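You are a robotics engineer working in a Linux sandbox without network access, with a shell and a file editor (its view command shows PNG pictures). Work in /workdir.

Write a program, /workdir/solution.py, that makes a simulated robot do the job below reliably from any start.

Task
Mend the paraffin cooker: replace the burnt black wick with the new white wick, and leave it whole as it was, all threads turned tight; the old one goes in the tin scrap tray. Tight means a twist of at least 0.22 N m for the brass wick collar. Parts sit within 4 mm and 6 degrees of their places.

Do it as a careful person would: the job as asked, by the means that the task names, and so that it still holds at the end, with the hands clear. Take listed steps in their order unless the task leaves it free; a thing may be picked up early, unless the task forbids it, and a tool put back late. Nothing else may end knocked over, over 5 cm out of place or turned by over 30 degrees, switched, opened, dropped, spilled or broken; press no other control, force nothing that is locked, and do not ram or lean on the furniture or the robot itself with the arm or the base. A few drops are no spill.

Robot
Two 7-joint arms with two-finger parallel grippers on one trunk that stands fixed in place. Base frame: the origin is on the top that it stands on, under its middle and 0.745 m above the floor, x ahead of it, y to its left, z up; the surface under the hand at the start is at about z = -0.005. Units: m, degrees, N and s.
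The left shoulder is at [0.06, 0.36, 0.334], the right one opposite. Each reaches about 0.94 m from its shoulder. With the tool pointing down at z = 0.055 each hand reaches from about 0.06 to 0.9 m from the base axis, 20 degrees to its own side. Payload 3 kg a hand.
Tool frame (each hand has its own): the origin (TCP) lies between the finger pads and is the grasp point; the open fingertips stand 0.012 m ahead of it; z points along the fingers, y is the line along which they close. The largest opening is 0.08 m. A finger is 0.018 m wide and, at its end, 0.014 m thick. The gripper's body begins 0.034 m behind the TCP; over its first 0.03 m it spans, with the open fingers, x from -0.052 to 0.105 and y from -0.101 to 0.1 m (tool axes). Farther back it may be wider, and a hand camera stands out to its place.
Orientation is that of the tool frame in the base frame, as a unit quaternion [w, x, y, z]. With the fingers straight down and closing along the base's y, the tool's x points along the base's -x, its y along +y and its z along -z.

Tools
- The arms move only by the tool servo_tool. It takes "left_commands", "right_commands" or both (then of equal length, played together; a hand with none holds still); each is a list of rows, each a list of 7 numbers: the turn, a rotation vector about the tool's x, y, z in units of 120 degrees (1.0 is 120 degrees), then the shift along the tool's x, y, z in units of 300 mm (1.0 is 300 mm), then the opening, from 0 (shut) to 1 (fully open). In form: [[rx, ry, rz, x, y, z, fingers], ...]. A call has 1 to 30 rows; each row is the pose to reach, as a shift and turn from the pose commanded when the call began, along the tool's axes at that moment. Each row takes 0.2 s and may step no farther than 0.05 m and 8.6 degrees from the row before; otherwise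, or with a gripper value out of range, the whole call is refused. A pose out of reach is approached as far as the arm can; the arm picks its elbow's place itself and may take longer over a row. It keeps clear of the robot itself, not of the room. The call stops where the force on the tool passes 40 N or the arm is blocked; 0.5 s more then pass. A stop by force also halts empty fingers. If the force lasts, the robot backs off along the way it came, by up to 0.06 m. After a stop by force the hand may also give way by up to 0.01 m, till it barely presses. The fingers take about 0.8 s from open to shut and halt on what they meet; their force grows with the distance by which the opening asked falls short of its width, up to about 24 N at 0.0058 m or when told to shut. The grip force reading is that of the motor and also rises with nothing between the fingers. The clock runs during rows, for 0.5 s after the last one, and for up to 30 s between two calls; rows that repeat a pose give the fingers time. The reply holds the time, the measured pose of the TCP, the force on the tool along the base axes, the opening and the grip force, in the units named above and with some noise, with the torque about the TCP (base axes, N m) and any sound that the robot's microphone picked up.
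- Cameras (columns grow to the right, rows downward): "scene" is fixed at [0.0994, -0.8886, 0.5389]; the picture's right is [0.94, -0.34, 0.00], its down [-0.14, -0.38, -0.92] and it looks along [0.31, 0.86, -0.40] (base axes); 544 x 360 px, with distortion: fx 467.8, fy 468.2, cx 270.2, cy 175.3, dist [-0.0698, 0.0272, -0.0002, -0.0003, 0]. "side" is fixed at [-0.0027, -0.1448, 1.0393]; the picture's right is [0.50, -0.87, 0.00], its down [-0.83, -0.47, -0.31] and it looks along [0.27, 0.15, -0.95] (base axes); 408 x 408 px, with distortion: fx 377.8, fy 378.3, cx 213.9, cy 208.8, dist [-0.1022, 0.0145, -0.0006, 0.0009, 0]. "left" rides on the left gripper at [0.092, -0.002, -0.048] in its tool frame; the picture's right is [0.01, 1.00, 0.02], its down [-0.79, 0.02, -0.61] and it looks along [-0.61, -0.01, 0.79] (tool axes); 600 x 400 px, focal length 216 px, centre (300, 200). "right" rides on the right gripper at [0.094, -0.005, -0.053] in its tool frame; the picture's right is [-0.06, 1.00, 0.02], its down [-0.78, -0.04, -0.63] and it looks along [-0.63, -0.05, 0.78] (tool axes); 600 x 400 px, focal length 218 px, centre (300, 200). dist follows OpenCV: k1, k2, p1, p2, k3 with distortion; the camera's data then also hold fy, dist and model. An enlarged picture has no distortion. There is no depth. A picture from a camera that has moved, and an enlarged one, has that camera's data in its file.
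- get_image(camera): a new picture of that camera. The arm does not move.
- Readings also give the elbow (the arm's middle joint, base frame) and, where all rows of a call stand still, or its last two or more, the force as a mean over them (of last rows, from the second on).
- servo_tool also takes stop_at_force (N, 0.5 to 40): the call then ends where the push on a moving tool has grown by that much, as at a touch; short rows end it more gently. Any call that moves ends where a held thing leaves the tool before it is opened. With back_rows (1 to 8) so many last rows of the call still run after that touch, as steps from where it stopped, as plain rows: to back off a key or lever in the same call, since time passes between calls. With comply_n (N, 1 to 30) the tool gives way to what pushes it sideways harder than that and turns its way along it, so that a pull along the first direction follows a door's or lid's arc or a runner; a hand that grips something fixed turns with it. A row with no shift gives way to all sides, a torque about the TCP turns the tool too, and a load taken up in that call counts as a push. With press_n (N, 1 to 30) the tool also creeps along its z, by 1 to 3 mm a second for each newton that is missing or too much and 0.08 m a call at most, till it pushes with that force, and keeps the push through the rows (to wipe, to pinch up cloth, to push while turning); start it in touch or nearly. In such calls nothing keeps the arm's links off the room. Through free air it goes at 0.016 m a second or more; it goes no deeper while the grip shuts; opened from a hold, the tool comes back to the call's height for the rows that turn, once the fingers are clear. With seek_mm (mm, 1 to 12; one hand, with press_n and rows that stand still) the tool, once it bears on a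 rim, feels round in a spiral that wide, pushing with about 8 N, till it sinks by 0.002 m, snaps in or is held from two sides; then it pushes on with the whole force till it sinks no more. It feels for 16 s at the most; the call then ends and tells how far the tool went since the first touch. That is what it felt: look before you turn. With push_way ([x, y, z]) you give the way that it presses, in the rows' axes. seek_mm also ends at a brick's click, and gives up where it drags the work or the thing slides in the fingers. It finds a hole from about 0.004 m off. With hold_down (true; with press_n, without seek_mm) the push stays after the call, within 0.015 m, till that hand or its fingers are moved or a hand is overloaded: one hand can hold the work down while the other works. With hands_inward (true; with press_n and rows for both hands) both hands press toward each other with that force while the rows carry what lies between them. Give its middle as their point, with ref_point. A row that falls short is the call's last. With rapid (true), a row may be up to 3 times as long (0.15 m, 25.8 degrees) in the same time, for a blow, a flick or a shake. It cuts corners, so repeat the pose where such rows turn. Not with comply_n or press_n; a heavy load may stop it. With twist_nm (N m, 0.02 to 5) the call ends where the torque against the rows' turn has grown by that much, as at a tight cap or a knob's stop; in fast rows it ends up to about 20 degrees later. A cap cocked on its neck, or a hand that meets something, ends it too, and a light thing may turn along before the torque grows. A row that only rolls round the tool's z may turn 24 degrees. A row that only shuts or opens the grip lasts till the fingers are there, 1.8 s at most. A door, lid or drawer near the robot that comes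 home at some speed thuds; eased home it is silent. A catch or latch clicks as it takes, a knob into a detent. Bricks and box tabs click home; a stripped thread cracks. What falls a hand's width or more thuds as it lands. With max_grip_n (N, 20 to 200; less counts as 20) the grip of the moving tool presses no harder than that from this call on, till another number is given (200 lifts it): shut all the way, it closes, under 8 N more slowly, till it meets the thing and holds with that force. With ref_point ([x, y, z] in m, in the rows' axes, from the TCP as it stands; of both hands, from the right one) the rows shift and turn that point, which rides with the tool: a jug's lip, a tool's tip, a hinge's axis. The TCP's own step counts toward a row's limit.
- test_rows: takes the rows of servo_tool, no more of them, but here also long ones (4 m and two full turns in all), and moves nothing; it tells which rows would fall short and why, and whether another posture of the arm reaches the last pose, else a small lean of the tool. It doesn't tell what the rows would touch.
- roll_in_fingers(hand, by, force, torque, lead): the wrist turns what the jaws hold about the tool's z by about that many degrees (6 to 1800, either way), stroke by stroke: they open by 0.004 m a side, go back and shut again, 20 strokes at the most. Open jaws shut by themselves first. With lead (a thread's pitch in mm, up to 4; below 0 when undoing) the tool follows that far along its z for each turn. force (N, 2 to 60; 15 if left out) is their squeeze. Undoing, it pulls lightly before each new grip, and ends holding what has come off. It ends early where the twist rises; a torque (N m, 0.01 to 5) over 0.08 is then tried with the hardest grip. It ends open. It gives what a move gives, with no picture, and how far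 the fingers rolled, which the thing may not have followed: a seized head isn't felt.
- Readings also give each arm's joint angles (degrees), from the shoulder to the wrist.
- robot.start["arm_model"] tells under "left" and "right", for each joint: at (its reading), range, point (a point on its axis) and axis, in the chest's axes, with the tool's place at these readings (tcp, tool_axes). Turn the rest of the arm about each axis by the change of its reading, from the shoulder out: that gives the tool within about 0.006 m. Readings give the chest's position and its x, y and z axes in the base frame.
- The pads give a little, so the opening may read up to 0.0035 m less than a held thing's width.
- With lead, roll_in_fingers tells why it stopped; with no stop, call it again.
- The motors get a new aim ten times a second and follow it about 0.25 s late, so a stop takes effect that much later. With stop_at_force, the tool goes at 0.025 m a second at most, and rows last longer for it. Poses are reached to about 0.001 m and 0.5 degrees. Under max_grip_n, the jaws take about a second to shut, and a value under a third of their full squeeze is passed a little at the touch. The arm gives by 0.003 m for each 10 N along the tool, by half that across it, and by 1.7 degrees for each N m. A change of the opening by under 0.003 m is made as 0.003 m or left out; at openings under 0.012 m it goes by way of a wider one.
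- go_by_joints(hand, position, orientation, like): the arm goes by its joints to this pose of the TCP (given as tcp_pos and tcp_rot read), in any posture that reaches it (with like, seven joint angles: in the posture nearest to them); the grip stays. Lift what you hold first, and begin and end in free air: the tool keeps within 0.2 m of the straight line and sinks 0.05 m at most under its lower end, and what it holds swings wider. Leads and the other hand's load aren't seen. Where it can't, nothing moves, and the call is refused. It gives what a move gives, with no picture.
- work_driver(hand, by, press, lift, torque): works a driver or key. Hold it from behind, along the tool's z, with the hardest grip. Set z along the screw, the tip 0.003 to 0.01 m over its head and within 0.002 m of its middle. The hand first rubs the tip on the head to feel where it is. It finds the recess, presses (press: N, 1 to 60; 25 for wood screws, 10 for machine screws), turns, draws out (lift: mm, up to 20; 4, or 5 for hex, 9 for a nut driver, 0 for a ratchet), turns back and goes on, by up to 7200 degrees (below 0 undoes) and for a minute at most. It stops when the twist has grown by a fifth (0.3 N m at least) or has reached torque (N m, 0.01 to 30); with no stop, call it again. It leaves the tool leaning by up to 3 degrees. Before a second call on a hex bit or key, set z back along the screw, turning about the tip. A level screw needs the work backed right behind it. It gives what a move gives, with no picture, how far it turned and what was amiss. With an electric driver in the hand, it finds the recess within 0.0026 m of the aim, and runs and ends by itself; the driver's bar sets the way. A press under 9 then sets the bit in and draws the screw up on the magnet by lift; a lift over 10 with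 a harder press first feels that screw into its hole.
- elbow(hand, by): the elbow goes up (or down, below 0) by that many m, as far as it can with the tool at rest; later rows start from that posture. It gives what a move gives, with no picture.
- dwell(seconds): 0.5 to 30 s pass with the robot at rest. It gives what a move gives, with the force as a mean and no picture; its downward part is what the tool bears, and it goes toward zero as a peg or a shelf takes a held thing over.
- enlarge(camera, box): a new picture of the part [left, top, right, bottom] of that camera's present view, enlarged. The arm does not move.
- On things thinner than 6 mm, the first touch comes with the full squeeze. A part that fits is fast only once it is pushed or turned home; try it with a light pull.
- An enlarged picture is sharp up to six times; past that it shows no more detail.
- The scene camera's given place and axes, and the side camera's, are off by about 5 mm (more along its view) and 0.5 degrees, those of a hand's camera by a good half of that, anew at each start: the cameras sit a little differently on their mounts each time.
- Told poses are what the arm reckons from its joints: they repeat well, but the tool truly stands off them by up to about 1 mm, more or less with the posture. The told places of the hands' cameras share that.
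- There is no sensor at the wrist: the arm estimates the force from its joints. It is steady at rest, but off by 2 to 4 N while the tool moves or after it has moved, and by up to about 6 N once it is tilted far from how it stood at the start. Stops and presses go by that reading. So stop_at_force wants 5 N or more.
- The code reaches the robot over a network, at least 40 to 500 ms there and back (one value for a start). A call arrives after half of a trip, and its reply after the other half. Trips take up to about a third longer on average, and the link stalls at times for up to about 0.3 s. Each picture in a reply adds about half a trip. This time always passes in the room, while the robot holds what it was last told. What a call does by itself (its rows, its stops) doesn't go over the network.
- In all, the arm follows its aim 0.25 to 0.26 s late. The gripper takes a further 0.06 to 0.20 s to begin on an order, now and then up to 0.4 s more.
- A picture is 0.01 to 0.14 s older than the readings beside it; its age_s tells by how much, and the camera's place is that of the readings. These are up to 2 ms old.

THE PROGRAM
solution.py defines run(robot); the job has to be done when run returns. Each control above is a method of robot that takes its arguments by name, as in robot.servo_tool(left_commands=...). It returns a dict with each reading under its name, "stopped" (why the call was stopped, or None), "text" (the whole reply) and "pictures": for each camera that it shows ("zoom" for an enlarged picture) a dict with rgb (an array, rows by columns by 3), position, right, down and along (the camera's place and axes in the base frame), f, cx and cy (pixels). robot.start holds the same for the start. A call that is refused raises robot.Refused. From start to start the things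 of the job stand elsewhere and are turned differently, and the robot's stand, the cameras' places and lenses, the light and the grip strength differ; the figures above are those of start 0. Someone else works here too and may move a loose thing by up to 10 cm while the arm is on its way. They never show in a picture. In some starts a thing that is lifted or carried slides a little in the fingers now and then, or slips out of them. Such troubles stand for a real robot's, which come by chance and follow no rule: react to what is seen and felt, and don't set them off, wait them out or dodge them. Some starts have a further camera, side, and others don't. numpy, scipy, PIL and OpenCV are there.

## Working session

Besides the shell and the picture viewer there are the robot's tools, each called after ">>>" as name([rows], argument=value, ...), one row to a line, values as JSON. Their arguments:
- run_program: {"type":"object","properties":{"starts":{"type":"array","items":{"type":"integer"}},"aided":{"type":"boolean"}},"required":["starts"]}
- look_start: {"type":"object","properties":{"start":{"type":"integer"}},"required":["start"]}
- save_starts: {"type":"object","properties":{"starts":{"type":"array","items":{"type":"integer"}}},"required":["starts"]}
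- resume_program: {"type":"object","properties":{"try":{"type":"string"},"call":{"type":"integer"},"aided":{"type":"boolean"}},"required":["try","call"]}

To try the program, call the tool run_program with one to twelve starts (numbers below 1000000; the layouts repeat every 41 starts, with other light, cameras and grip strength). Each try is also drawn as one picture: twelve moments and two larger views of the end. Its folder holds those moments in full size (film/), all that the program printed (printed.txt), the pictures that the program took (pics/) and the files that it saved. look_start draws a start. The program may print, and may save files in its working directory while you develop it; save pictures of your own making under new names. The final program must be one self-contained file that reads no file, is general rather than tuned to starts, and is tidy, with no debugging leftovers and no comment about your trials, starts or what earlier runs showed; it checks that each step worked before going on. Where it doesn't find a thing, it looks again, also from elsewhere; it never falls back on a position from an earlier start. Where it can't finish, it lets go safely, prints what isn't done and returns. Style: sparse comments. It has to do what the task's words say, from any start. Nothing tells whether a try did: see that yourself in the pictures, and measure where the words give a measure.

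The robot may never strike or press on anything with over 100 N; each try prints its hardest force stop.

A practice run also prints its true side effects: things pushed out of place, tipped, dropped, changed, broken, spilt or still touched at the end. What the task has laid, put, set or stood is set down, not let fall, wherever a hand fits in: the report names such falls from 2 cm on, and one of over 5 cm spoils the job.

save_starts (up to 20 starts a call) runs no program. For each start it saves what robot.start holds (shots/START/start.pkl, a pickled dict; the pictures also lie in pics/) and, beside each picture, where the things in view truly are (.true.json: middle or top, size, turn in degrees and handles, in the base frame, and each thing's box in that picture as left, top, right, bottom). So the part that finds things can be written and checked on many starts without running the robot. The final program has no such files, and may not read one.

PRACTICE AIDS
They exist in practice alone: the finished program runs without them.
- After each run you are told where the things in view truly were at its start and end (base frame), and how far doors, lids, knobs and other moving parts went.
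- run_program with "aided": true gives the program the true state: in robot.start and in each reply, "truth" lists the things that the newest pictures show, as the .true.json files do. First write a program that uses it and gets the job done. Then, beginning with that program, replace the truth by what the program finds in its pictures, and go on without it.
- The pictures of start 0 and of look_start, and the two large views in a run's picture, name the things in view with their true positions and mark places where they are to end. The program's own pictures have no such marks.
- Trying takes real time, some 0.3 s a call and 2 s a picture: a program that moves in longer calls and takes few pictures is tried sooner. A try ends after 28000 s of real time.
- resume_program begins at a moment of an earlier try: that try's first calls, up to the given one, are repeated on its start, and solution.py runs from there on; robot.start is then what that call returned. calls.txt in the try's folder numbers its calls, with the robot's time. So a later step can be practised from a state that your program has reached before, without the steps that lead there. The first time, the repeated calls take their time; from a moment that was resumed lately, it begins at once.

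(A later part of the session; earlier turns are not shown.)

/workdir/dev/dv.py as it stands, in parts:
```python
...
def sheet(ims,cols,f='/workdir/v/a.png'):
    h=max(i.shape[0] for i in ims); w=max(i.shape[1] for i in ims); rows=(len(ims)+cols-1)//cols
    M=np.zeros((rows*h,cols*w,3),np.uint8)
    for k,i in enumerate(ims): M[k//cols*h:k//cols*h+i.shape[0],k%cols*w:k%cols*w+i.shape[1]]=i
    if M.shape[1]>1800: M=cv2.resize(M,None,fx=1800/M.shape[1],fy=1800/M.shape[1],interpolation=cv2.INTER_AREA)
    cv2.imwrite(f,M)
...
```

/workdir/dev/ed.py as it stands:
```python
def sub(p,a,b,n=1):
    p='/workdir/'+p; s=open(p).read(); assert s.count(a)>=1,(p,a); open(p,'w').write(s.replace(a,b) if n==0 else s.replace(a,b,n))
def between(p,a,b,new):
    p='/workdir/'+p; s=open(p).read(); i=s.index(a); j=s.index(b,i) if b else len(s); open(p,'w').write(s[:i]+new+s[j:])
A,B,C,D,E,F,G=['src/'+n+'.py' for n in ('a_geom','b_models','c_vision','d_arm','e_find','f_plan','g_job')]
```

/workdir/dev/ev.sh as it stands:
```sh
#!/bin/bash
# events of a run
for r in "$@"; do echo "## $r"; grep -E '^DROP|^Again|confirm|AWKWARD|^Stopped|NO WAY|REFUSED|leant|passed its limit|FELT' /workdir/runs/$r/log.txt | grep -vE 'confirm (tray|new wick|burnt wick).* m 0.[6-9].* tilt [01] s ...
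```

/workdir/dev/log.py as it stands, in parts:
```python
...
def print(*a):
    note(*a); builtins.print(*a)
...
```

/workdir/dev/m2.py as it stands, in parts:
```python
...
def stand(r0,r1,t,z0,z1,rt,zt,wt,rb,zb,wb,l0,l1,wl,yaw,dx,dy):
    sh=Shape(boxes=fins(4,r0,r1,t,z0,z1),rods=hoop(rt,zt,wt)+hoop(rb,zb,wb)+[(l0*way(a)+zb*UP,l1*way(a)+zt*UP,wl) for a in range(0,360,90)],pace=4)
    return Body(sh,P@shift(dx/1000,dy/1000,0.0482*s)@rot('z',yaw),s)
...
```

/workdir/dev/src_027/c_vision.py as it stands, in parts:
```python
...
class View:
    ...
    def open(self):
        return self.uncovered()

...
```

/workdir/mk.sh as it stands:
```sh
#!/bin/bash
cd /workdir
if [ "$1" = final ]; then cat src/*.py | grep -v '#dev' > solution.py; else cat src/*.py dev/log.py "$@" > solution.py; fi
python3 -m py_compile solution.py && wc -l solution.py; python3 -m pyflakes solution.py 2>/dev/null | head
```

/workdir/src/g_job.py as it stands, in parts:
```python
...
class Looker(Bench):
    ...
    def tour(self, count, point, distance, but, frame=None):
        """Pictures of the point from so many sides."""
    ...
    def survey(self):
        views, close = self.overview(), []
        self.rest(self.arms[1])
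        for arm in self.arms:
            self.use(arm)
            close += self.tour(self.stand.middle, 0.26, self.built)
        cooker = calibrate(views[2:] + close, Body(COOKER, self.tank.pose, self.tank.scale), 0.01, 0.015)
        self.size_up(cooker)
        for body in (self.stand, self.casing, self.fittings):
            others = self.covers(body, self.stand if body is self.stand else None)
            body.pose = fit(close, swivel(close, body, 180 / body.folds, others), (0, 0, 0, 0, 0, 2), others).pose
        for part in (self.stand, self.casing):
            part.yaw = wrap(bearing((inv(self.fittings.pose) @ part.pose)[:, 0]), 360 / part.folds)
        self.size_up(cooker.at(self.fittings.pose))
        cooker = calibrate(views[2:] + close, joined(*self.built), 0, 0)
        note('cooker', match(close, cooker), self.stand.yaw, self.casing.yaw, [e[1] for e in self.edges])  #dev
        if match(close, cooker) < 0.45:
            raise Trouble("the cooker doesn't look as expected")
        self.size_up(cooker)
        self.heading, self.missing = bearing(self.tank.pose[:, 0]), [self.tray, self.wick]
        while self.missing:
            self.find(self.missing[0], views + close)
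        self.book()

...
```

```bash
cd /workdir/dev && python3 - <<'E'
from ed import *
sub(G,"self.tour(self.stand.middle","self.tour(3, self.stand.middle")
E
cat > chk.py <<'E'
# static checks: call signatures, undefined names, unused definitions
import ast,sys,builtins,glob,re
src=''.join(l for f in sorted(glob.glob('/workdir/src/*.py')) for l in open(f) if '#dev' not in l); tree=ast.parse(src); defs={}; meth={}
for n in tree.body:
    if isinstance(n,ast.FunctionDef): defs.setdefault(n.name,[]).append((n.args,0))
    if isinstance(n,ast.ClassDef):
        for m in n.body:
            if isinstance(m,ast.FunctionDef): (defs if m.name=='__init__' else meth).setdefault(n.name if m.name=='__init__' else m.name,[]).append((m.args,1))
def ok(c,a,k):
    names=[x.arg for x in a.args][k:]; kw=[x.arg for x in c.keywords]; star=any(isinstance(x,ast.Starred) for x in c.args); n=len(c.args)
    if n-star>len(names) and not a.vararg: return False
    if any(x and x not in names[0 if star else n:]+[y.arg for y in a.kwonlyargs] for x in kw) and not a.kwarg: return False
    return star or None in kw or all(x in kw for x in names[n:len(names)-len(a.defaults)])
for c in ast.walk(tree):
    if isinstance(c,ast.Call):
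        f=c.func; s=defs.get(f.id) if isinstance(f,ast.Name) else meth.get(f.attr) if isinstance(f,ast.Attribute) and ast.unparse(f.value).split('.')[0] not in('np','cv2') else None
        if s and not any(ok(c,*x) for x in s): print('BAD CALL',ast.unparse(c)[:100])
stored={n.id for n in ast.walk(tree) if isinstance(n,ast.Name) and not isinstance(n.ctx,ast.Load)}|{n.arg for n in ast.walk(tree) if isinstance(n,ast.arg)}
import symtable
top=symtable.symtable(src,'s','exec'); G={s.get_name() for s in top.get_symbols() if s.is_assigned() or s.is_imported() or s.is_namespace()}|set(dir(builtins))
def walk(t):
    for s in t.get_symbols():
        if s.is_global() and s.is_referenced() and s.get_name() not in G: print('UNDEFINED',t.get_name(),s.get_name())
        if '-v' in sys.argv and t.get_type()=='function' and s.is_local() and not s.is_referenced() and s.get_name() not in('_','self','.0') and not any(s.get_name() in c.get_identifiers() for c in t.get_children()): print('unused',t.get_name(),s.get_name())
    for c in t.get_children(): walk(c)
walk(top)
attrs={n.attr for n in ast.walk(tree) if isinstance(n,ast.Attribute) and not isinstance(n.ctx,ast.Load)}
for n in ast.walk(tree):
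    if isinstance(n,ast.Attribute) and ast.unparse(n.value) in('self','arm','part','self.arm','body','view') and n.attr not in attrs|set(meth)|stored: print('NO ATTR',ast.unparse(n))
if '-v' in sys.argv:
    for name in sorted((G-set(dir(builtins)))|set(meth)|attrs):
        if len(re.findall(r'\b%s\b'%name,src))<2: print('unused',name)
    print('long',[i+1 for i,l in enumerate(src.split('\n')) if len(l)>120])
E
cd ..; sed -i 's#python3 -m pyflakes.*#python3 dev/chk.py#' mk.sh; python3 dev/chk.py -v; ./mk.sh
```

```text
unused turns axis
unused __init__ z0
unused __init__ z1
unused surface r
unused surface x
unused surface y
unused outline eye
unused hides points
unused hides eye
unused fins r0
unused fins r1
unused fins thick
unused fins z0
unused fins z1
unused hoop r
unused hoop z
unused hoop wire
unused grips top
unused grips leans
unused without edges
unused misses bodies
unused refine others
unused refine reach
unused refine bodies
unused swivel moves
unused calibrate aside
unused calibrate deep
unused find_table others
unused covers but
unused obstacles but
unused inside points
unused plan grips
unused plan dislike
unused search poses
unused run readings
long [458, 459, 464, 971, 1022, 1027, 1512, 1538, 1562]
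1997 solution.py
```

```bash
cd /workdir; sed -i "/t.get_type()=='function'/d" dev/chk.py; rm -rf runs/029_*
```

```text
(no output)
```

>>> run_program(starts=[24,25,26,28,29,30,31,32], aided=true)

```text
start 24: the program ran to its end; ended at 1485 s after 679 calls; force stops 0; side effects: none; picture: runs/030_start24/film.png
truly, at the start (base frame, m): green paraffin cooker tank middle [0.208, -0.176, 0.035], turned -69.0 degrees; new white wick middle [0.192, 0.125, 0.006], turned -112.0 degrees; flanged outer sleeve middle [0.208, -0.176, 0.097], turned -69.0 degrees; orange burner casing middle [0.208, -0.176, 0.098], turned -69.0 degrees; flame spreader middle [0.208, -0.176, 0.139], turned -69.0 degrees; black pot stand middle [0.208, -0.176, 0.105], turned -69.0 degrees; brass wick collar middle [0.208, -0.176, 0.052], turned -69.0 degrees; tin scrap tray top [0.287, 0.231, -0.006], turned -99.0 degrees; paraffin cooker leaflet middle [0.524, -0.079, 0.127], turned -99.0 degrees
truly, at the end (base frame, m): green paraffin cooker tank middle [0.207, -0.173, 0.035], turned -71.0 degrees; new white wick middle [0.207, -0.173, 0.062], turned -2.0 degrees; flanged outer sleeve middle [0.207, -0.173, 0.097], turned -70.0 degrees; orange burner casing middle [0.207, -0.173, 0.098], turned -70.0 degrees; flame spreader middle [0.207, -0.173, 0.139], turned -70.0 degrees; black pot stand middle [0.208, -0.173, 0.105], turned -71.0 degrees; brass wick collar middle [0.207, -0.173, 0.052], turned 127.0 degrees; burnt black wick middle [0.288, 0.23, 0.009], turned -129.0 degrees; tin scrap tray top [0.287, 0.231, -0.006], turned -99.0 degrees

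start 25: the program ran to its end; ended at 1205 s after 635 calls; force stops 0; side effects: none; picture: runs/030_start25/film.png
truly, at the start (base frame, m): green paraffin cooker tank middle [0.253, -0.113, 0.04], turned -120.0 degrees; new white wick middle [0.282, 0.192, 0.009], turned -68.0 degrees; flanged outer sleeve middle [0.253, -0.113, 0.105], turned -120.0 degrees; orange burner casing middle [0.253, -0.113, 0.106], turned -120.0 degrees; flame spreader middle [0.253, -0.113, 0.149], turned -120.0 degrees; black pot stand middle [0.253, -0.113, 0.114], turned -120.0 degrees; brass wick collar middle [0.253, -0.113, 0.058], turned -120.0 degrees; tin scrap tray top [0.156, 0.158, -0.004], turned -26.0 degrees; paraffin cooker leaflet middle [0.555, -0.001, 0.124], turned -92.0 degrees
truly, at the end (base frame, m): green paraffin cooker tank middle [0.247, -0.109, 0.04], turned -134.0 degrees; new white wick middle [0.247, -0.109, 0.069], turned -98.0 degrees; narrow inner sleeve middle [0.246, -0.11, 0.111], turned -134.0 degrees; flanged outer sleeve middle [0.247, -0.109, 0.105], turned -134.0 degrees; orange burner casing middle [0.246, -0.109, 0.106], turned -135.0 degrees; flame spreader middle [0.246, -0.109, 0.149], turned -135.0 degrees; black pot stand middle [0.247, -0.109, 0.114], turned -136.0 degrees; brass wick collar middle [0.247, -0.109, 0.058], turned -38.0 degrees; burnt black wick middle [0.157, 0.158, 0.012], turned -130.0 degrees; tin scrap tray top [0.156, 0.158, -0.004], turned -26.0 degrees

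start 26: the program ran to its end; ended at 1171 s after 612 calls; force stops 0; side effects: none; picture: runs/030_start26/film.png
truly, at the start (base frame, m): green paraffin cooker tank middle [0.202, -0.154, 0.042], turned -98.0 degrees; new white wick middle [0.18, 0.042, 0.012], turned -67.0 degrees; flanged outer sleeve middle [0.202, -0.154, 0.104], turned -98.0 degrees; orange burner casing middle [0.202, -0.154, 0.105], turned -98.0 degrees; flame spreader middle [0.202, -0.154, 0.147], turned -98.0 degrees; black pot stand middle [0.202, -0.154, 0.113], turned -98.0 degrees; brass wick collar middle [0.202, -0.154, 0.059], turned -98.0 degrees; tin scrap tray top [0.235, 0.163, 0.001], turned 11.0 degrees; paraffin cooker leaflet middle [0.567, -0.027, 0.122], turned -73.0 degrees
truly, at the end (base frame, m): green paraffin cooker tank middle [0.201, -0.151, 0.042], turned -103.0 degrees; new white wick middle [0.201, -0.15, 0.069], turned -6.0 degrees; narrow inner sleeve middle [0.202, -0.15, 0.11], turned -103.0 degrees; flanged outer sleeve middle [0.201, -0.15, 0.104], turned -102.0 degrees; orange burner casing middle [0.201, -0.15, 0.105], turned -103.0 degrees; flame spreader middle [0.203, -0.15, 0.147], turned -102.0 degrees; black pot stand middle [0.201, -0.15, 0.113], turned -104.0 degrees; brass wick collar middle [0.201, -0.151, 0.059], turned 18.0 degrees; burnt black wick middle [0.237, 0.163, 0.016], turned -139.0 degrees; tin scrap tray top [0.235, 0.163, 0.001], turned 11.0 degrees

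start 28: the program ran to its end; ended at 1394 s after 782 calls; force stops 0; side effects: none; picture: runs/030_start28/film.png
truly, at the start (base frame, m): green paraffin cooker tank middle [0.268, -0.196, 0.043], turned -131.0 degrees; new white wick middle [0.366, 0.102, 0.014], turned -21.0 degrees; flanged outer sleeve middle [0.268, -0.196, 0.104], turned -131.0 degrees; orange burner casing middle [0.268, -0.196, 0.105], turned -131.0 degrees; flame spreader middle [0.268, -0.196, 0.146], turned -131.0 degrees; black pot stand middle [0.268, -0.196, 0.112], turned -131.0 degrees; brass wick collar middle [0.268, -0.196, 0.059], turned -131.0 degrees; tin scrap tray top [0.25, 0.2, 0.002], turned -116.0 degrees; paraffin cooker leaflet middle [0.602, -0.144, 0.137], turned -97.0 degrees
truly, at the end (base frame, m): green paraffin cooker tank middle [0.265, -0.196, 0.043], turned -138.0 degrees; new white wick middle [0.265, -0.196, 0.07], turned -54.0 degrees; narrow inner sleeve middle [0.226, -0.236, 0.065], turned 50.0 degrees; flanged outer sleeve middle [0.267, -0.195, 0.104], turned -144.0 degrees; orange burner casing middle [0.267, -0.195, 0.105], turned -137.0 degrees; flame spreader middle [0.266, -0.194, 0.143], turned -137.0 degrees; black pot stand middle [0.267, -0.195, 0.112], turned -137.0 degrees; brass wick collar middle [0.265, -0.196, 0.059], turned -146.0 degrees; burnt black wick middle [0.26, 0.195, 0.017], turned -131.0 degrees; tin scrap tray top [0.25, 0.2, 0.002], turned -116.0 degrees

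start 29: the program ran to its end; ended at 1476 s after 713 calls; force stops 0; side effects: none; picture: runs/030_start29/film.png
truly, at the start (base frame, m): green paraffin cooker tank middle [0.346, -0.136, 0.043], turned -100.0 degrees; new white wick middle [0.182, -0.019, 0.013], turned -86.0 degrees; flanged outer sleeve middle [0.346, -0.136, 0.106], turned -100.0 degrees; orange burner casing middle [0.346, -0.136, 0.107], turned -100.0 degrees; flame spreader middle [0.346, -0.136, 0.149], turned -100.0 degrees; black pot stand middle [0.346, -0.136, 0.115], turned -100.0 degrees; brass wick collar middle [0.346, -0.136, 0.06], turned -100.0 degrees; tin scrap tray top [0.163, 0.189, 0.001], turned 36.0 degrees; paraffin cooker leaflet middle [0.583, -0.168, 0.135], turned -95.0 degrees
truly, at the end (base frame, m): green paraffin cooker tank middle [0.337, -0.134, 0.043], turned -112.0 degrees; new white wick middle [0.336, -0.134, 0.071], turned -93.0 degrees; flanged outer sleeve middle [0.337, -0.135, 0.106], turned -113.0 degrees; orange burner casing middle [0.337, -0.134, 0.107], turned -113.0 degrees; flame spreader middle [0.337, -0.135, 0.149], turned -113.0 degrees; black pot stand middle [0.336, -0.134, 0.115], turned -112.0 degrees; brass wick collar middle [0.337, -0.134, 0.06], turned 21.0 degrees; burnt black wick middle [0.17, 0.182, 0.017], turned -77.0 degrees; tin scrap tray top [0.163, 0.189, 0.001], turned 36.0 degrees

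start 30: the program ran to its end; ended at 1529 s after 757 calls; force stops 0; side effects: none; picture: runs/030_start30/film.png
truly, at the start (base frame, m): green paraffin cooker tank middle [0.235, -0.14, 0.04], turned -87.0 degrees; new white wick middle [0.216, 0.049, 0.008], turned 158.0 degrees; flanged outer sleeve middle [0.235, -0.14, 0.108], turned -87.0 degrees; orange burner casing middle [0.235, -0.14, 0.109], turned -87.0 degrees; flame spreader middle [0.235, -0.14, 0.155], turned -87.0 degrees; black pot stand middle [0.235, -0.14, 0.118], turned -87.0 degrees; brass wick collar middle [0.235, -0.14, 0.059], turned -87.0 degrees; tin scrap tray top [0.272, 0.171, -0.005], turned -175.0 degrees; paraffin cooker leaflet middle [0.544, -0.057, 0.12], turned -80.0 degrees
truly, at the end (base frame, m): green paraffin cooker tank middle [0.235, -0.142, 0.04], turned -83.0 degrees; new white wick middle [0.235, -0.142, 0.07], turned 166.0 degrees; narrow inner sleeve middle [0.235, -0.142, 0.114], turned -84.0 degrees; flanged outer sleeve middle [0.235, -0.142, 0.108], turned -81.0 degrees; orange burner casing middle [0.234, -0.142, 0.109], turned -83.0 degrees; flame spreader middle [0.234, -0.142, 0.155], turned -83.0 degrees; black pot stand middle [0.235, -0.142, 0.118], turned -83.0 degrees; brass wick collar middle [0.235, -0.142, 0.059], turned -115.0 degrees; burnt black wick middle [0.272, 0.173, 0.012], turned -112.0 degrees; tin scrap tray top [0.272, 0.171, -0.005], turned -175.0 degrees

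start 31: the program ran to its end; ended at 272 s after 100 calls; force stops 0; side effects: none; picture: runs/030_start31/film.png
truly, at the start (base frame, m): green paraffin cooker tank middle [0.331, -0.178, 0.046], turned -97.0 degrees; new white wick middle [0.235, 0.03, 0.015], turned -63.0 degrees; flanged outer sleeve middle [0.331, -0.178, 0.11], turned -97.0 degrees; orange burner casing middle [0.331, -0.178, 0.111], turned -97.0 degrees; flame spreader middle [0.331, -0.178, 0.154], turned -97.0 degrees; black pot stand middle [0.331, -0.178, 0.119], turned -97.0 degrees; brass wick collar middle [0.331, -0.178, 0.063], turned -97.0 degrees; tin scrap tray top [0.366, 0.185, 0.003], turned -27.0 degrees; paraffin cooker leaflet middle [0.66, 0.002, 0.142], turned -80.0 degrees
truly, at the end (base frame, m): green paraffin cooker tank middle [0.331, -0.178, 0.046], turned -97.0 degrees; new white wick middle [0.235, 0.03, 0.015], turned -63.0 degrees; narrow inner sleeve middle [0.331, -0.178, 0.115], turned -97.0 degrees; flanged outer sleeve middle [0.331, -0.178, 0.11], turned -97.0 degrees; orange burner casing middle [0.331, -0.178, 0.111], turned -97.0 degrees; flame spreader middle [0.359, -0.555, 0.013], turned -93.0 degrees; black pot stand middle [0.67, -0.525, 0.068], turned -150.0 degrees; brass wick collar middle [0.331, -0.178, 0.063], turned -97.0 degrees; tin scrap tray top [0.366, 0.185, 0.003], turned -27.0 degrees
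Stopped: no hand can move the flame spreader.
Not done: take off the flame spreader; take off the casing; take off the outer sleeve; take off the inner sleeve; take off the collar; put the burnt wick in the tray; fit the new wick; fit the collar; tighten the collar; fit the inner sleeve; fit the outer sleeve; fit the casing; fit the flame spreader; fit the pot stand.

start 32: the program ran to its end; ended at 1275 s after 666 calls; force stops 0; side effects: none; picture: runs/030_start32/film.png
truly, at the start (base frame, m): green paraffin cooker tank middle [0.255, -0.135, 0.04], turned -90.0 degrees; new white wick middle [0.218, 0.196, 0.008], turned 148.0 degrees; flanged outer sleeve middle [0.255, -0.135, 0.107], turned -90.0 degrees; orange burner casing middle [0.255, -0.135, 0.108], turned -90.0 degrees; flame spreader middle [0.255, -0.135, 0.153], turned -90.0 degrees; black pot stand middle [0.255, -0.135, 0.116], turned -90.0 degrees; brass wick collar middle [0.255, -0.135, 0.058], turned -90.0 degrees; tin scrap tray top [0.381, 0.103, -0.004], turned 149.0 degrees; paraffin cooker leaflet middle [0.559, -0.216, 0.115], turned -96.0 degrees; tin scrap tray middle [0.381, 0.103, 0.004], turned 149.0 degrees
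truly, at the end (base frame, m): green paraffin cooker tank middle [0.248, -0.13, 0.04], turned -95.0 degrees; new white wick middle [0.249, -0.129, 0.07], turned 113.0 degrees; narrow inner sleeve middle [0.248, -0.13, 0.113], turned -104.0 degrees; flanged outer sleeve middle [0.248, -0.13, 0.107], turned -103.0 degrees; orange burner casing middle [0.248, -0.13, 0.108], turned -95.0 degrees; flame spreader middle [0.248, -0.13, 0.153], turned -93.0 degrees; black pot stand middle [0.248, -0.13, 0.116], turned -96.0 degrees; brass wick collar middle [0.248, -0.13, 0.058], turned -168.0 degrees; burnt black wick middle [0.382, 0.101, 0.012], turned -31.0 degrees; tin scrap tray top [0.381, 0.103, -0.004], turned 149.0 degrees
```

```bash
cd /workdir && for r in 24 25 26 28 29 30 31 32; do ./dev/ev.sh 030_start$r | uniq | head -12; done; grep -A26 '== inner sleeve tank' runs/030_start28/log.txt | tail -27 | sed 's/ el .* sl [0-9.]*//' | cut -c1-150; grep -E 'seated|^down' runs/030_start28/log.txt | tail -16 | cut -c1-100
```

```text
## 030_start24
 confirm new wick v16 m -0.0 [192 125 4.] tilt 0 err [74.2 14 ] z -0.9 tilt 0
 confirm new wick v19 m -0.0 [192 125 4.] tilt 0 err [74.2 14 ] z -0.8 tilt 0
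 confirm new wick v22 m 0.0 [ 151 -179 63.] tilt 103 err [ 32.9 -290.3] z 49.0 tilt 0
 confirm new wick v25 m -0.0 [259 242 11.] tilt 95 err [140.9 130.8] z -0.8 tilt 0
 confirm new wick [] m 0.0 [ 50 -240 16.] tilt 78 err [ -68.3 -350.8] z -0.3 tilt 0
 confirm new wick v31 m 0.0 [ 175 -396 11.] tilt 95 err [ 57 -506.7] z -1.0 tilt 0
## 030_start25
## 030_start26
## 030_start28
down outer sleeve [1.507 1.232 1.343] 0.36 FELT
## 030_start29
Again pot stand Again ['pot stand'] take/approach/see 1340
 confirm pot stand v111 m 0.8 [ 212 -631 64.] tilt 0 err [-0 -0.7] z 0.4 yaw -0.2 tilt 0
## 030_start30
Again burnt wick Lost [] take/creep 695
## 030_start31
Again flame spreader Lost [] lower/go 216
 confirm flame spreader v27 m 0.72 [ 360 -556 14.] tilt 147 err [ 0.7 -1.4] z 18.2 tilt 146
Stopped: no hand can move the flame spreader.
## 030_start32
Again collar Lost [] lower/go 659
 confirm collar v65 m 0.84 [499 242 3.] tilt 0 err [0.3 0.6] z 0.0 tilt 0
Again outer sleeve Again ['outer sleeve'] take/clasp 983
 confirm outer sleeve v92 m 0.73 [320 375 29.] tilt 0 err [0.2 0.2] z -0.3 tilt 0
== inner sleeve tank right 21 [ 0.264 -0.196]  0 -> 0 94
    1093.8 l n10 [418.4 -36.4 212.3] yaw -4.0 lean -0.2 0.0 F [ 0.7 -1.   0.8] tz 0.05 w 79.9 0 
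    1096.3 l n10 [488.5 153.1 306.7] yaw 7.2 lean 0.2 0.2 F [ 0.3 -0.9  1. ] tz 0.10 w 79.9 0 
    1098.9 l n10 [476.3 331.3 403.5] yaw 17.7 lean 0.2 0.0 F [ 1.  -0.9  0.3] tz -0.08 w 79.9 0 
    1101.5 l n10 [400.6 470.7 498.8] yaw 28.9 lean -0.2 -0.1 F [ 1.6 -1.7  0.5] tz -0.02 w 79.9 0 
    1105.5 l n10 [289.9 552.6 593.8] yaw 39.9 lean 0.3 -0.1 F [ 0.5 -1.   0.3] tz 0.19 w 79.9 0 
    1109.5 r n17 [ 244.4 -624.3   97.6] yaw -59.9 lean -0.1 21.2 F [-0.5  0.3  1.3] tz 0.16 w 80.0 0 
  see v96 inner sleeve m 0.88 moved [-0.   0.1] -0.0 err [ 0.2 -0.4] z -1.0 tilt 0
    1112.2 r n 1 [ 244.4 -624.3   97.4] yaw -59.9 lean -0.1 21.1 F [-0.4  0.3  1.2] tz 0.18 w 52.0 0 
    1113.8 r n 5 [ 245.4 -625.3   87.4] yaw -59.9 lean -0.1 21.1 F [0.4 0.3 0. ] tz 0.18 w 52.0 0 stop_at_force=9
    1116.5 r n11 [ 245.1 -625.    48. ] yaw -60.1 lean -0.1 21.1 F [1.  1.1 1.9] tz 0.09 w 52.0 0 stop_at_force=9
    1117.7 r n 1 [ 245.1 -625.    48. ] yaw -60.1 lean -0.1 21.1 F [1.1 1.1 2.1] tz 0.11 w 34.1 20 
    1120.9 r n13 [ 244.9 -625.    97.3] yaw -59.9 lean -0.1 21.1 F [-0.5  0.3  0.3] tz -0.08 w 33.2 20 stop_at_force=25
    1124.3 r n14 [ 300.  -395.1  137.9] yaw -17.1 lean -0.2 21.2 F [-1.2  3.3  0.2] tz 0.28 w 33.2 20 
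    1127.7 r n14 [ 263.5 -196.6  176.9] yaw 26.6 lean -0.2 20.9 F [ 0.4  0.3 -1.6] tz -0.01 w 33.2 20 
  held v97 m 0.74 SLIP [-2.3  0.5 11.2] [-0.   0.3 -0. ] err [0.3 0.6] z 0.8 tilt 0
  see v97 tank m 0.87 moved [0.6 0.1] 0.19 err [-0.2 -0.2] z -0.2 yaw -0.3 tilt 0 tankyaw -138 rel -8 cz [0.05, 0.069]
    1131.0 r n 5 [ 265.3 -196.1  183.2] yaw 26.9 lean -0.2 20.9 F [-0.4 -0.8 -1.4] tz -0.11 w 32.6 20 stop_at_force=8
    1133.2 r n 8 [ 265.7 -196.6  156.6] yaw 26.9 lean -0.0 20.5 F [-0.7  1.  -0.8] tz 0.00 w 32.6 20 stop_at_force=8
  held v98 m 0.73 slip [ 0.  -0.1 -0.1] [0.  0.1 0. ] err [-0.3  0.3] z 0.4 tilt 1
  see v98 tank m 0.86 moved [ 0.2 -0. ] 0.18 err [-0.  -0.2] z -0.3 yaw -0.1 tilt 0 tankyaw -138 rel -8 cz [0.05, 0.069]
    1135.1 r n 4 [ 265.9 -196.5  150.8] yaw 26.9 lean -0.0 20.5 F [-1.3  0.8 -1. ] tz -0.02 w 32.6 20 stop_at_force=8
    1137.5 r n 9 [ 265.9 -196.5  139. ] yaw 26.9 lean -0.0 20.5 F [-0.4  1.1 -1.5] tz -0.06 w 32.6 20 stop_at_force=7
  held v99 m 0.68 slip [-0.  -0.1  0. ] [ 0. -0.  0.] err [-0.1  0.3] z 0.8 tilt 1
down inner sleeve [ 0.018 -0.422 -0.074] 0.17 
    1139.0 r n 1 [ 265.9 -196.5  139. ] yaw 26.9 lean -0.0 20.5 F [-0.4  1.  -1.2] tz -0.05 w 51.6 0 
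    1141.0 r n 7 [ 266.  -196.3  198.5] yaw 26.9 lean -0.0 20.4 F [ 0.1 -0.6 -0.3] tz -0.24 w 51.6 0 
  seated new wick 0.85 266 0.27 err [-0.8  0.2] z -0.5 tilt 0
down collar [0.181 0.021 5.17 ] 0.33 
down inner sleeve [ 0.018 -0.422 -0.074] 0.17 
  seated inner sleeve 0.79 248 0.29 err [0.  0.6] z 1.0 tilt 0
down outer sleeve [ 1.619 -0.18  13.489] 1.16 
down outer sleeve [1.507 1.232 1.343] 0.36 FELT
  seated outer sleeve 0.76 467 0.45 err [-1.3 -0.8] z -0.5 tilt 0
down casing [ 0.327  0.314 -0.07 ] 0.36 
  seated casing 0.9 264 0.22 err [-0.1 -0.2] z 0.3 yaw -0.2 tilt 0
down flame spreader [-0.41   0.429 -0.105] 0.44 
  seated flame spreader 0.59 195 0.58 err [ 0.4 -1. ] z 2.4 tilt 0
down pot stand [-0.113  0.146 -0.067] 0.13 
  seated pot stand 0.75 602 0.35 err [-0.2 -0.3] z 1.0 yaw -0.5 tilt 0
  seated pot stand 0.7 765 0.22 err [-0.4  0. ] z 1.1 yaw -0.5 tilt 0
  seated flame spreader 0.7 183 0.86 err [ 0.6 -1. ] z 2.6 tilt 0
  seated casing 0.79 243 0.34 err [-0.4  0. ] z 0.4 yaw -0.7 tilt 0
```

```bash
cd /workdir && grep -A36 '== outer sleeve tank' runs/030_start28/log.txt | sed 's/ el .* sl [0-9.]*//; s/ tz [-0-9.]*//; s/tankyaw.*//' | cut -c1-135; grep -B4 'Again outer' runs/030_start32/log.txt | cut -c1-130;  cd dev; python3 - <<'E'
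from dv import *
ims=[cv2.resize(cv2.imread('/workdir/runs/%s/o%03d.jpg'%(r,n)),(480,320)) for r,ns in (('030_start28',(100,102,103,104,105,106)),('030_start31',(27,28,29))) for n in ns]
sheet(ims,3)
E
```

```text
== outer sleeve tank left 0 [ 0.265 -0.196]  0 -> 0 97
    1148.4 r n20 [ 254.  -588.4  595.6] yaw -49.9 lean 0.3 -0.2 F [-0.5  0.   0.2] w 79.6 0 
      ! right hand out of reach, approached as far as the arm can: row 1
    1152.5 l n10 [375.7 459.4 471.1] yaw -7.3 lean -0.0 0.0 F [0.2 0.1 1.5] w 79.9 0 
    1155.1 l n10 [440.7 325.1 347.1] yaw -55.1 lean 0.2 0.4 F [1.  0.1 2. ] w 79.9 0 
    1157.8 l n10 [470.5 143.1 225. ] yaw -102.3 lean 0.1 -0.1 F [2.1 0.2 1.8] w 79.9 0 
    1160.5 l n10 [420.1 -75.7 102.9] yaw -149.9 lean -0.0 0.1 F [-0.1  0.   2.1] w 79.9 0 
  see v101 outer sleeve m 0.83 moved [0.2 0.1] -0.0 err [ 0.5 -0.6] z 0.4 tilt 0
    1161.8 l n 1 [420.1 -75.7 102.8] yaw -149.9 lean -0.1 0.1 F [ 0.  -0.2  2.1] w 67.9 0 
    1163.3 l n 5 [420.  -75.7  93. ] yaw -149.9 lean -0.1 0.1 F [ 0.7 -0.2  2.2] w 67.9 0 stop_at_force=9
    1166.1 l n11 [420.8 -76.   55.1] yaw -149.9 lean -0.1 0.1 F [ 0.6 -0.5  2.1] w 67.9 0 stop_at_force=9
    1167.6 l n 1 [420.9 -75.7  54.4] yaw -150.2 lean -0.1 0.1 F [0.3 0.  1.3] w 49.6 20 
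    1170.6 l n12 [421.  -76.  102.5] yaw -150.2 lean -0.1 0.1 F [ 1.4 -0.3 -0.4] w 49.0 18 stop_at_force=25
    1172.9 l n 7 [421.7 -75.8 202.8] yaw -150.2 lean -0.1 0.1 F [-0.2 -0.8  0.5] w 49.0 19 
    1174.9 l n 7 [ 349.5 -141.8  210.2] yaw -159.0 lean 0.2 -0.2 F [ 1.4 -0.6  1.3] w 49.0 19 
    1177.9 l n 7 [ 265.4 -195.9  217.8] yaw -168.1 lean -0.0 0.1 F [ 1.  -0.2  0.5] w 49.0 18 
  held v102 m 0.61 SLIP [ 0.5  0.1 17.1] [-0.  -0.9  0. ] err [1.2 0.2] z 1.1 tilt 0
  see v102 tank m 0.84 moved [0.3 0.3] -0.0 err [ 0.3 -0.1] z -0.1 yaw 0.2 tilt 0 
    1180.2 l n 6 [ 264.7 -196.6  230.1] yaw -168.1 lean -0.1 0.6 F [ 0.3 -0.3 -0.1] w 49.0 18 stop_at_force=8
    1183.9 l n16 [ 263.8 -196.2  165.1] yaw -167.9 lean -0.1 1.0 F [ 0.9 -0.4  1.6] w 49.0 19 stop_at_force=8
  held v103 m 0.68 slip [-0.1 -0.1 -0.1] [ 0.  0. -0.] err [1. 0.] z 2.9 tilt 1
  see v103 tank m 0.79 moved [-0.  -0.1] 0.0 err [ 0.3 -0.2] z -0.7 yaw 0.2 tilt 0 
    1185.8 l n 4 [ 263.7 -196.2  160.3] yaw -167.9 lean -0.1 1.0 F [ 0.8 -0.5  2.1] w 49.0 19 stop_at_force=8
      ! stopped in row 7 (left hand): the force on the tool changed by as much as was asked
    1187.8 l n12 [ 264.1 -196.6  154.8] yaw -167.4 lean -0.1 1.0 F [-0.2  0.   1.4] w 47.2 20 stop_at_force=7
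  held v104 m 0.76 slip [1.5 0.3 0.3] [-0.  1.  0.] err [ 0.2 -0.5] z 0.6 tilt 1
down outer sleeve [ 1.619 -0.18  13.489] 1.16 
      ! the left tool went since the first touch: [0.0004, 0.001, -0.0098] | stopped in row 4 (left hand): it sank and bears again, or 
    1192.6 l n 4 [ 265.8 -195.7  142.3] yaw -166.9 lean 0.4 0.4 F [ 0.3 -0.6  2.2] w 47.2 20 press_n=7 seek_mm=3
    1193.4 l n 1 [ 265.8 -195.4  142.8] yaw -166.9 lean 0.4 0.4 F [ 0.4 -0.7  1.3] w 47.2 20 
  held v105 m 0.73 slip [-0.9  0.1  0.1] [-0.  -0.6  0. ] err [-0.1 -0.2] z 0.0 tilt 0
down outer sleeve [1.507 1.232 1.343] 0.36 FELT
    1194.9 l n 1 [ 265.8 -195.5  142.9] yaw -166.9 lean 0.4 0.4 F [ 0.4 -0.8  2.1] w 68.2 0 
    1196.9 l n 7 [ 266.  -196.   200.9] yaw -166.9 lean 0.4 0.4 F [ 0.1 -0.1  0.6] w 68.2 0 
    1197.8 l n 1 [ 266.1 -196.   201. ] yaw -166.9 lean 0.4 0.4 F [-0.1  0.3  0.5] w 80.0 0 
  see v106 tank m 0.69 moved [0.4 0.4] -0.0 err [0.7 0.2] z -1.2 yaw 0.2 tilt 0 
  seated outer sleeve 0.76 467 0.45 err [-1.3 -0.8] z -0.5 tilt 0
     977.0 l n 1 [319.4 374.6 103.9] yaw 0.0 lean 0.2 21.0 F [ 1.5  0.2 -0.1] tz -0.30 w 71.6 0 el 0.00 sl 0.03 
     978.7 l n 5 [320.1 375.2  93.9] yaw 0.0 lean 0.2 21.0 F [ 0.3 -1.1 -0.9] tz -0.37 w 71.6 0 el 0.00 sl 0.03 stop_at_force=9
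     981.5 l n11 [319.8 375.2  53.7] yaw 0.0 lean 0.2 21.0 F [ 1.5 -0.4 -0.1] tz -0.26 w 71.6 0 el 0.00 sl 0.03 stop_at_force=9
     983.2 l n 1 [319.8 375.1  53.7] yaw -0.1 lean 0.3 20.9 F [ 1.3 -1.2  0.5] tz -0.25 w 52.0 35 el 0.00 sl 0.03 
Again outer sleeve Again ['outer sleeve'] carry/take/clasp 983
```

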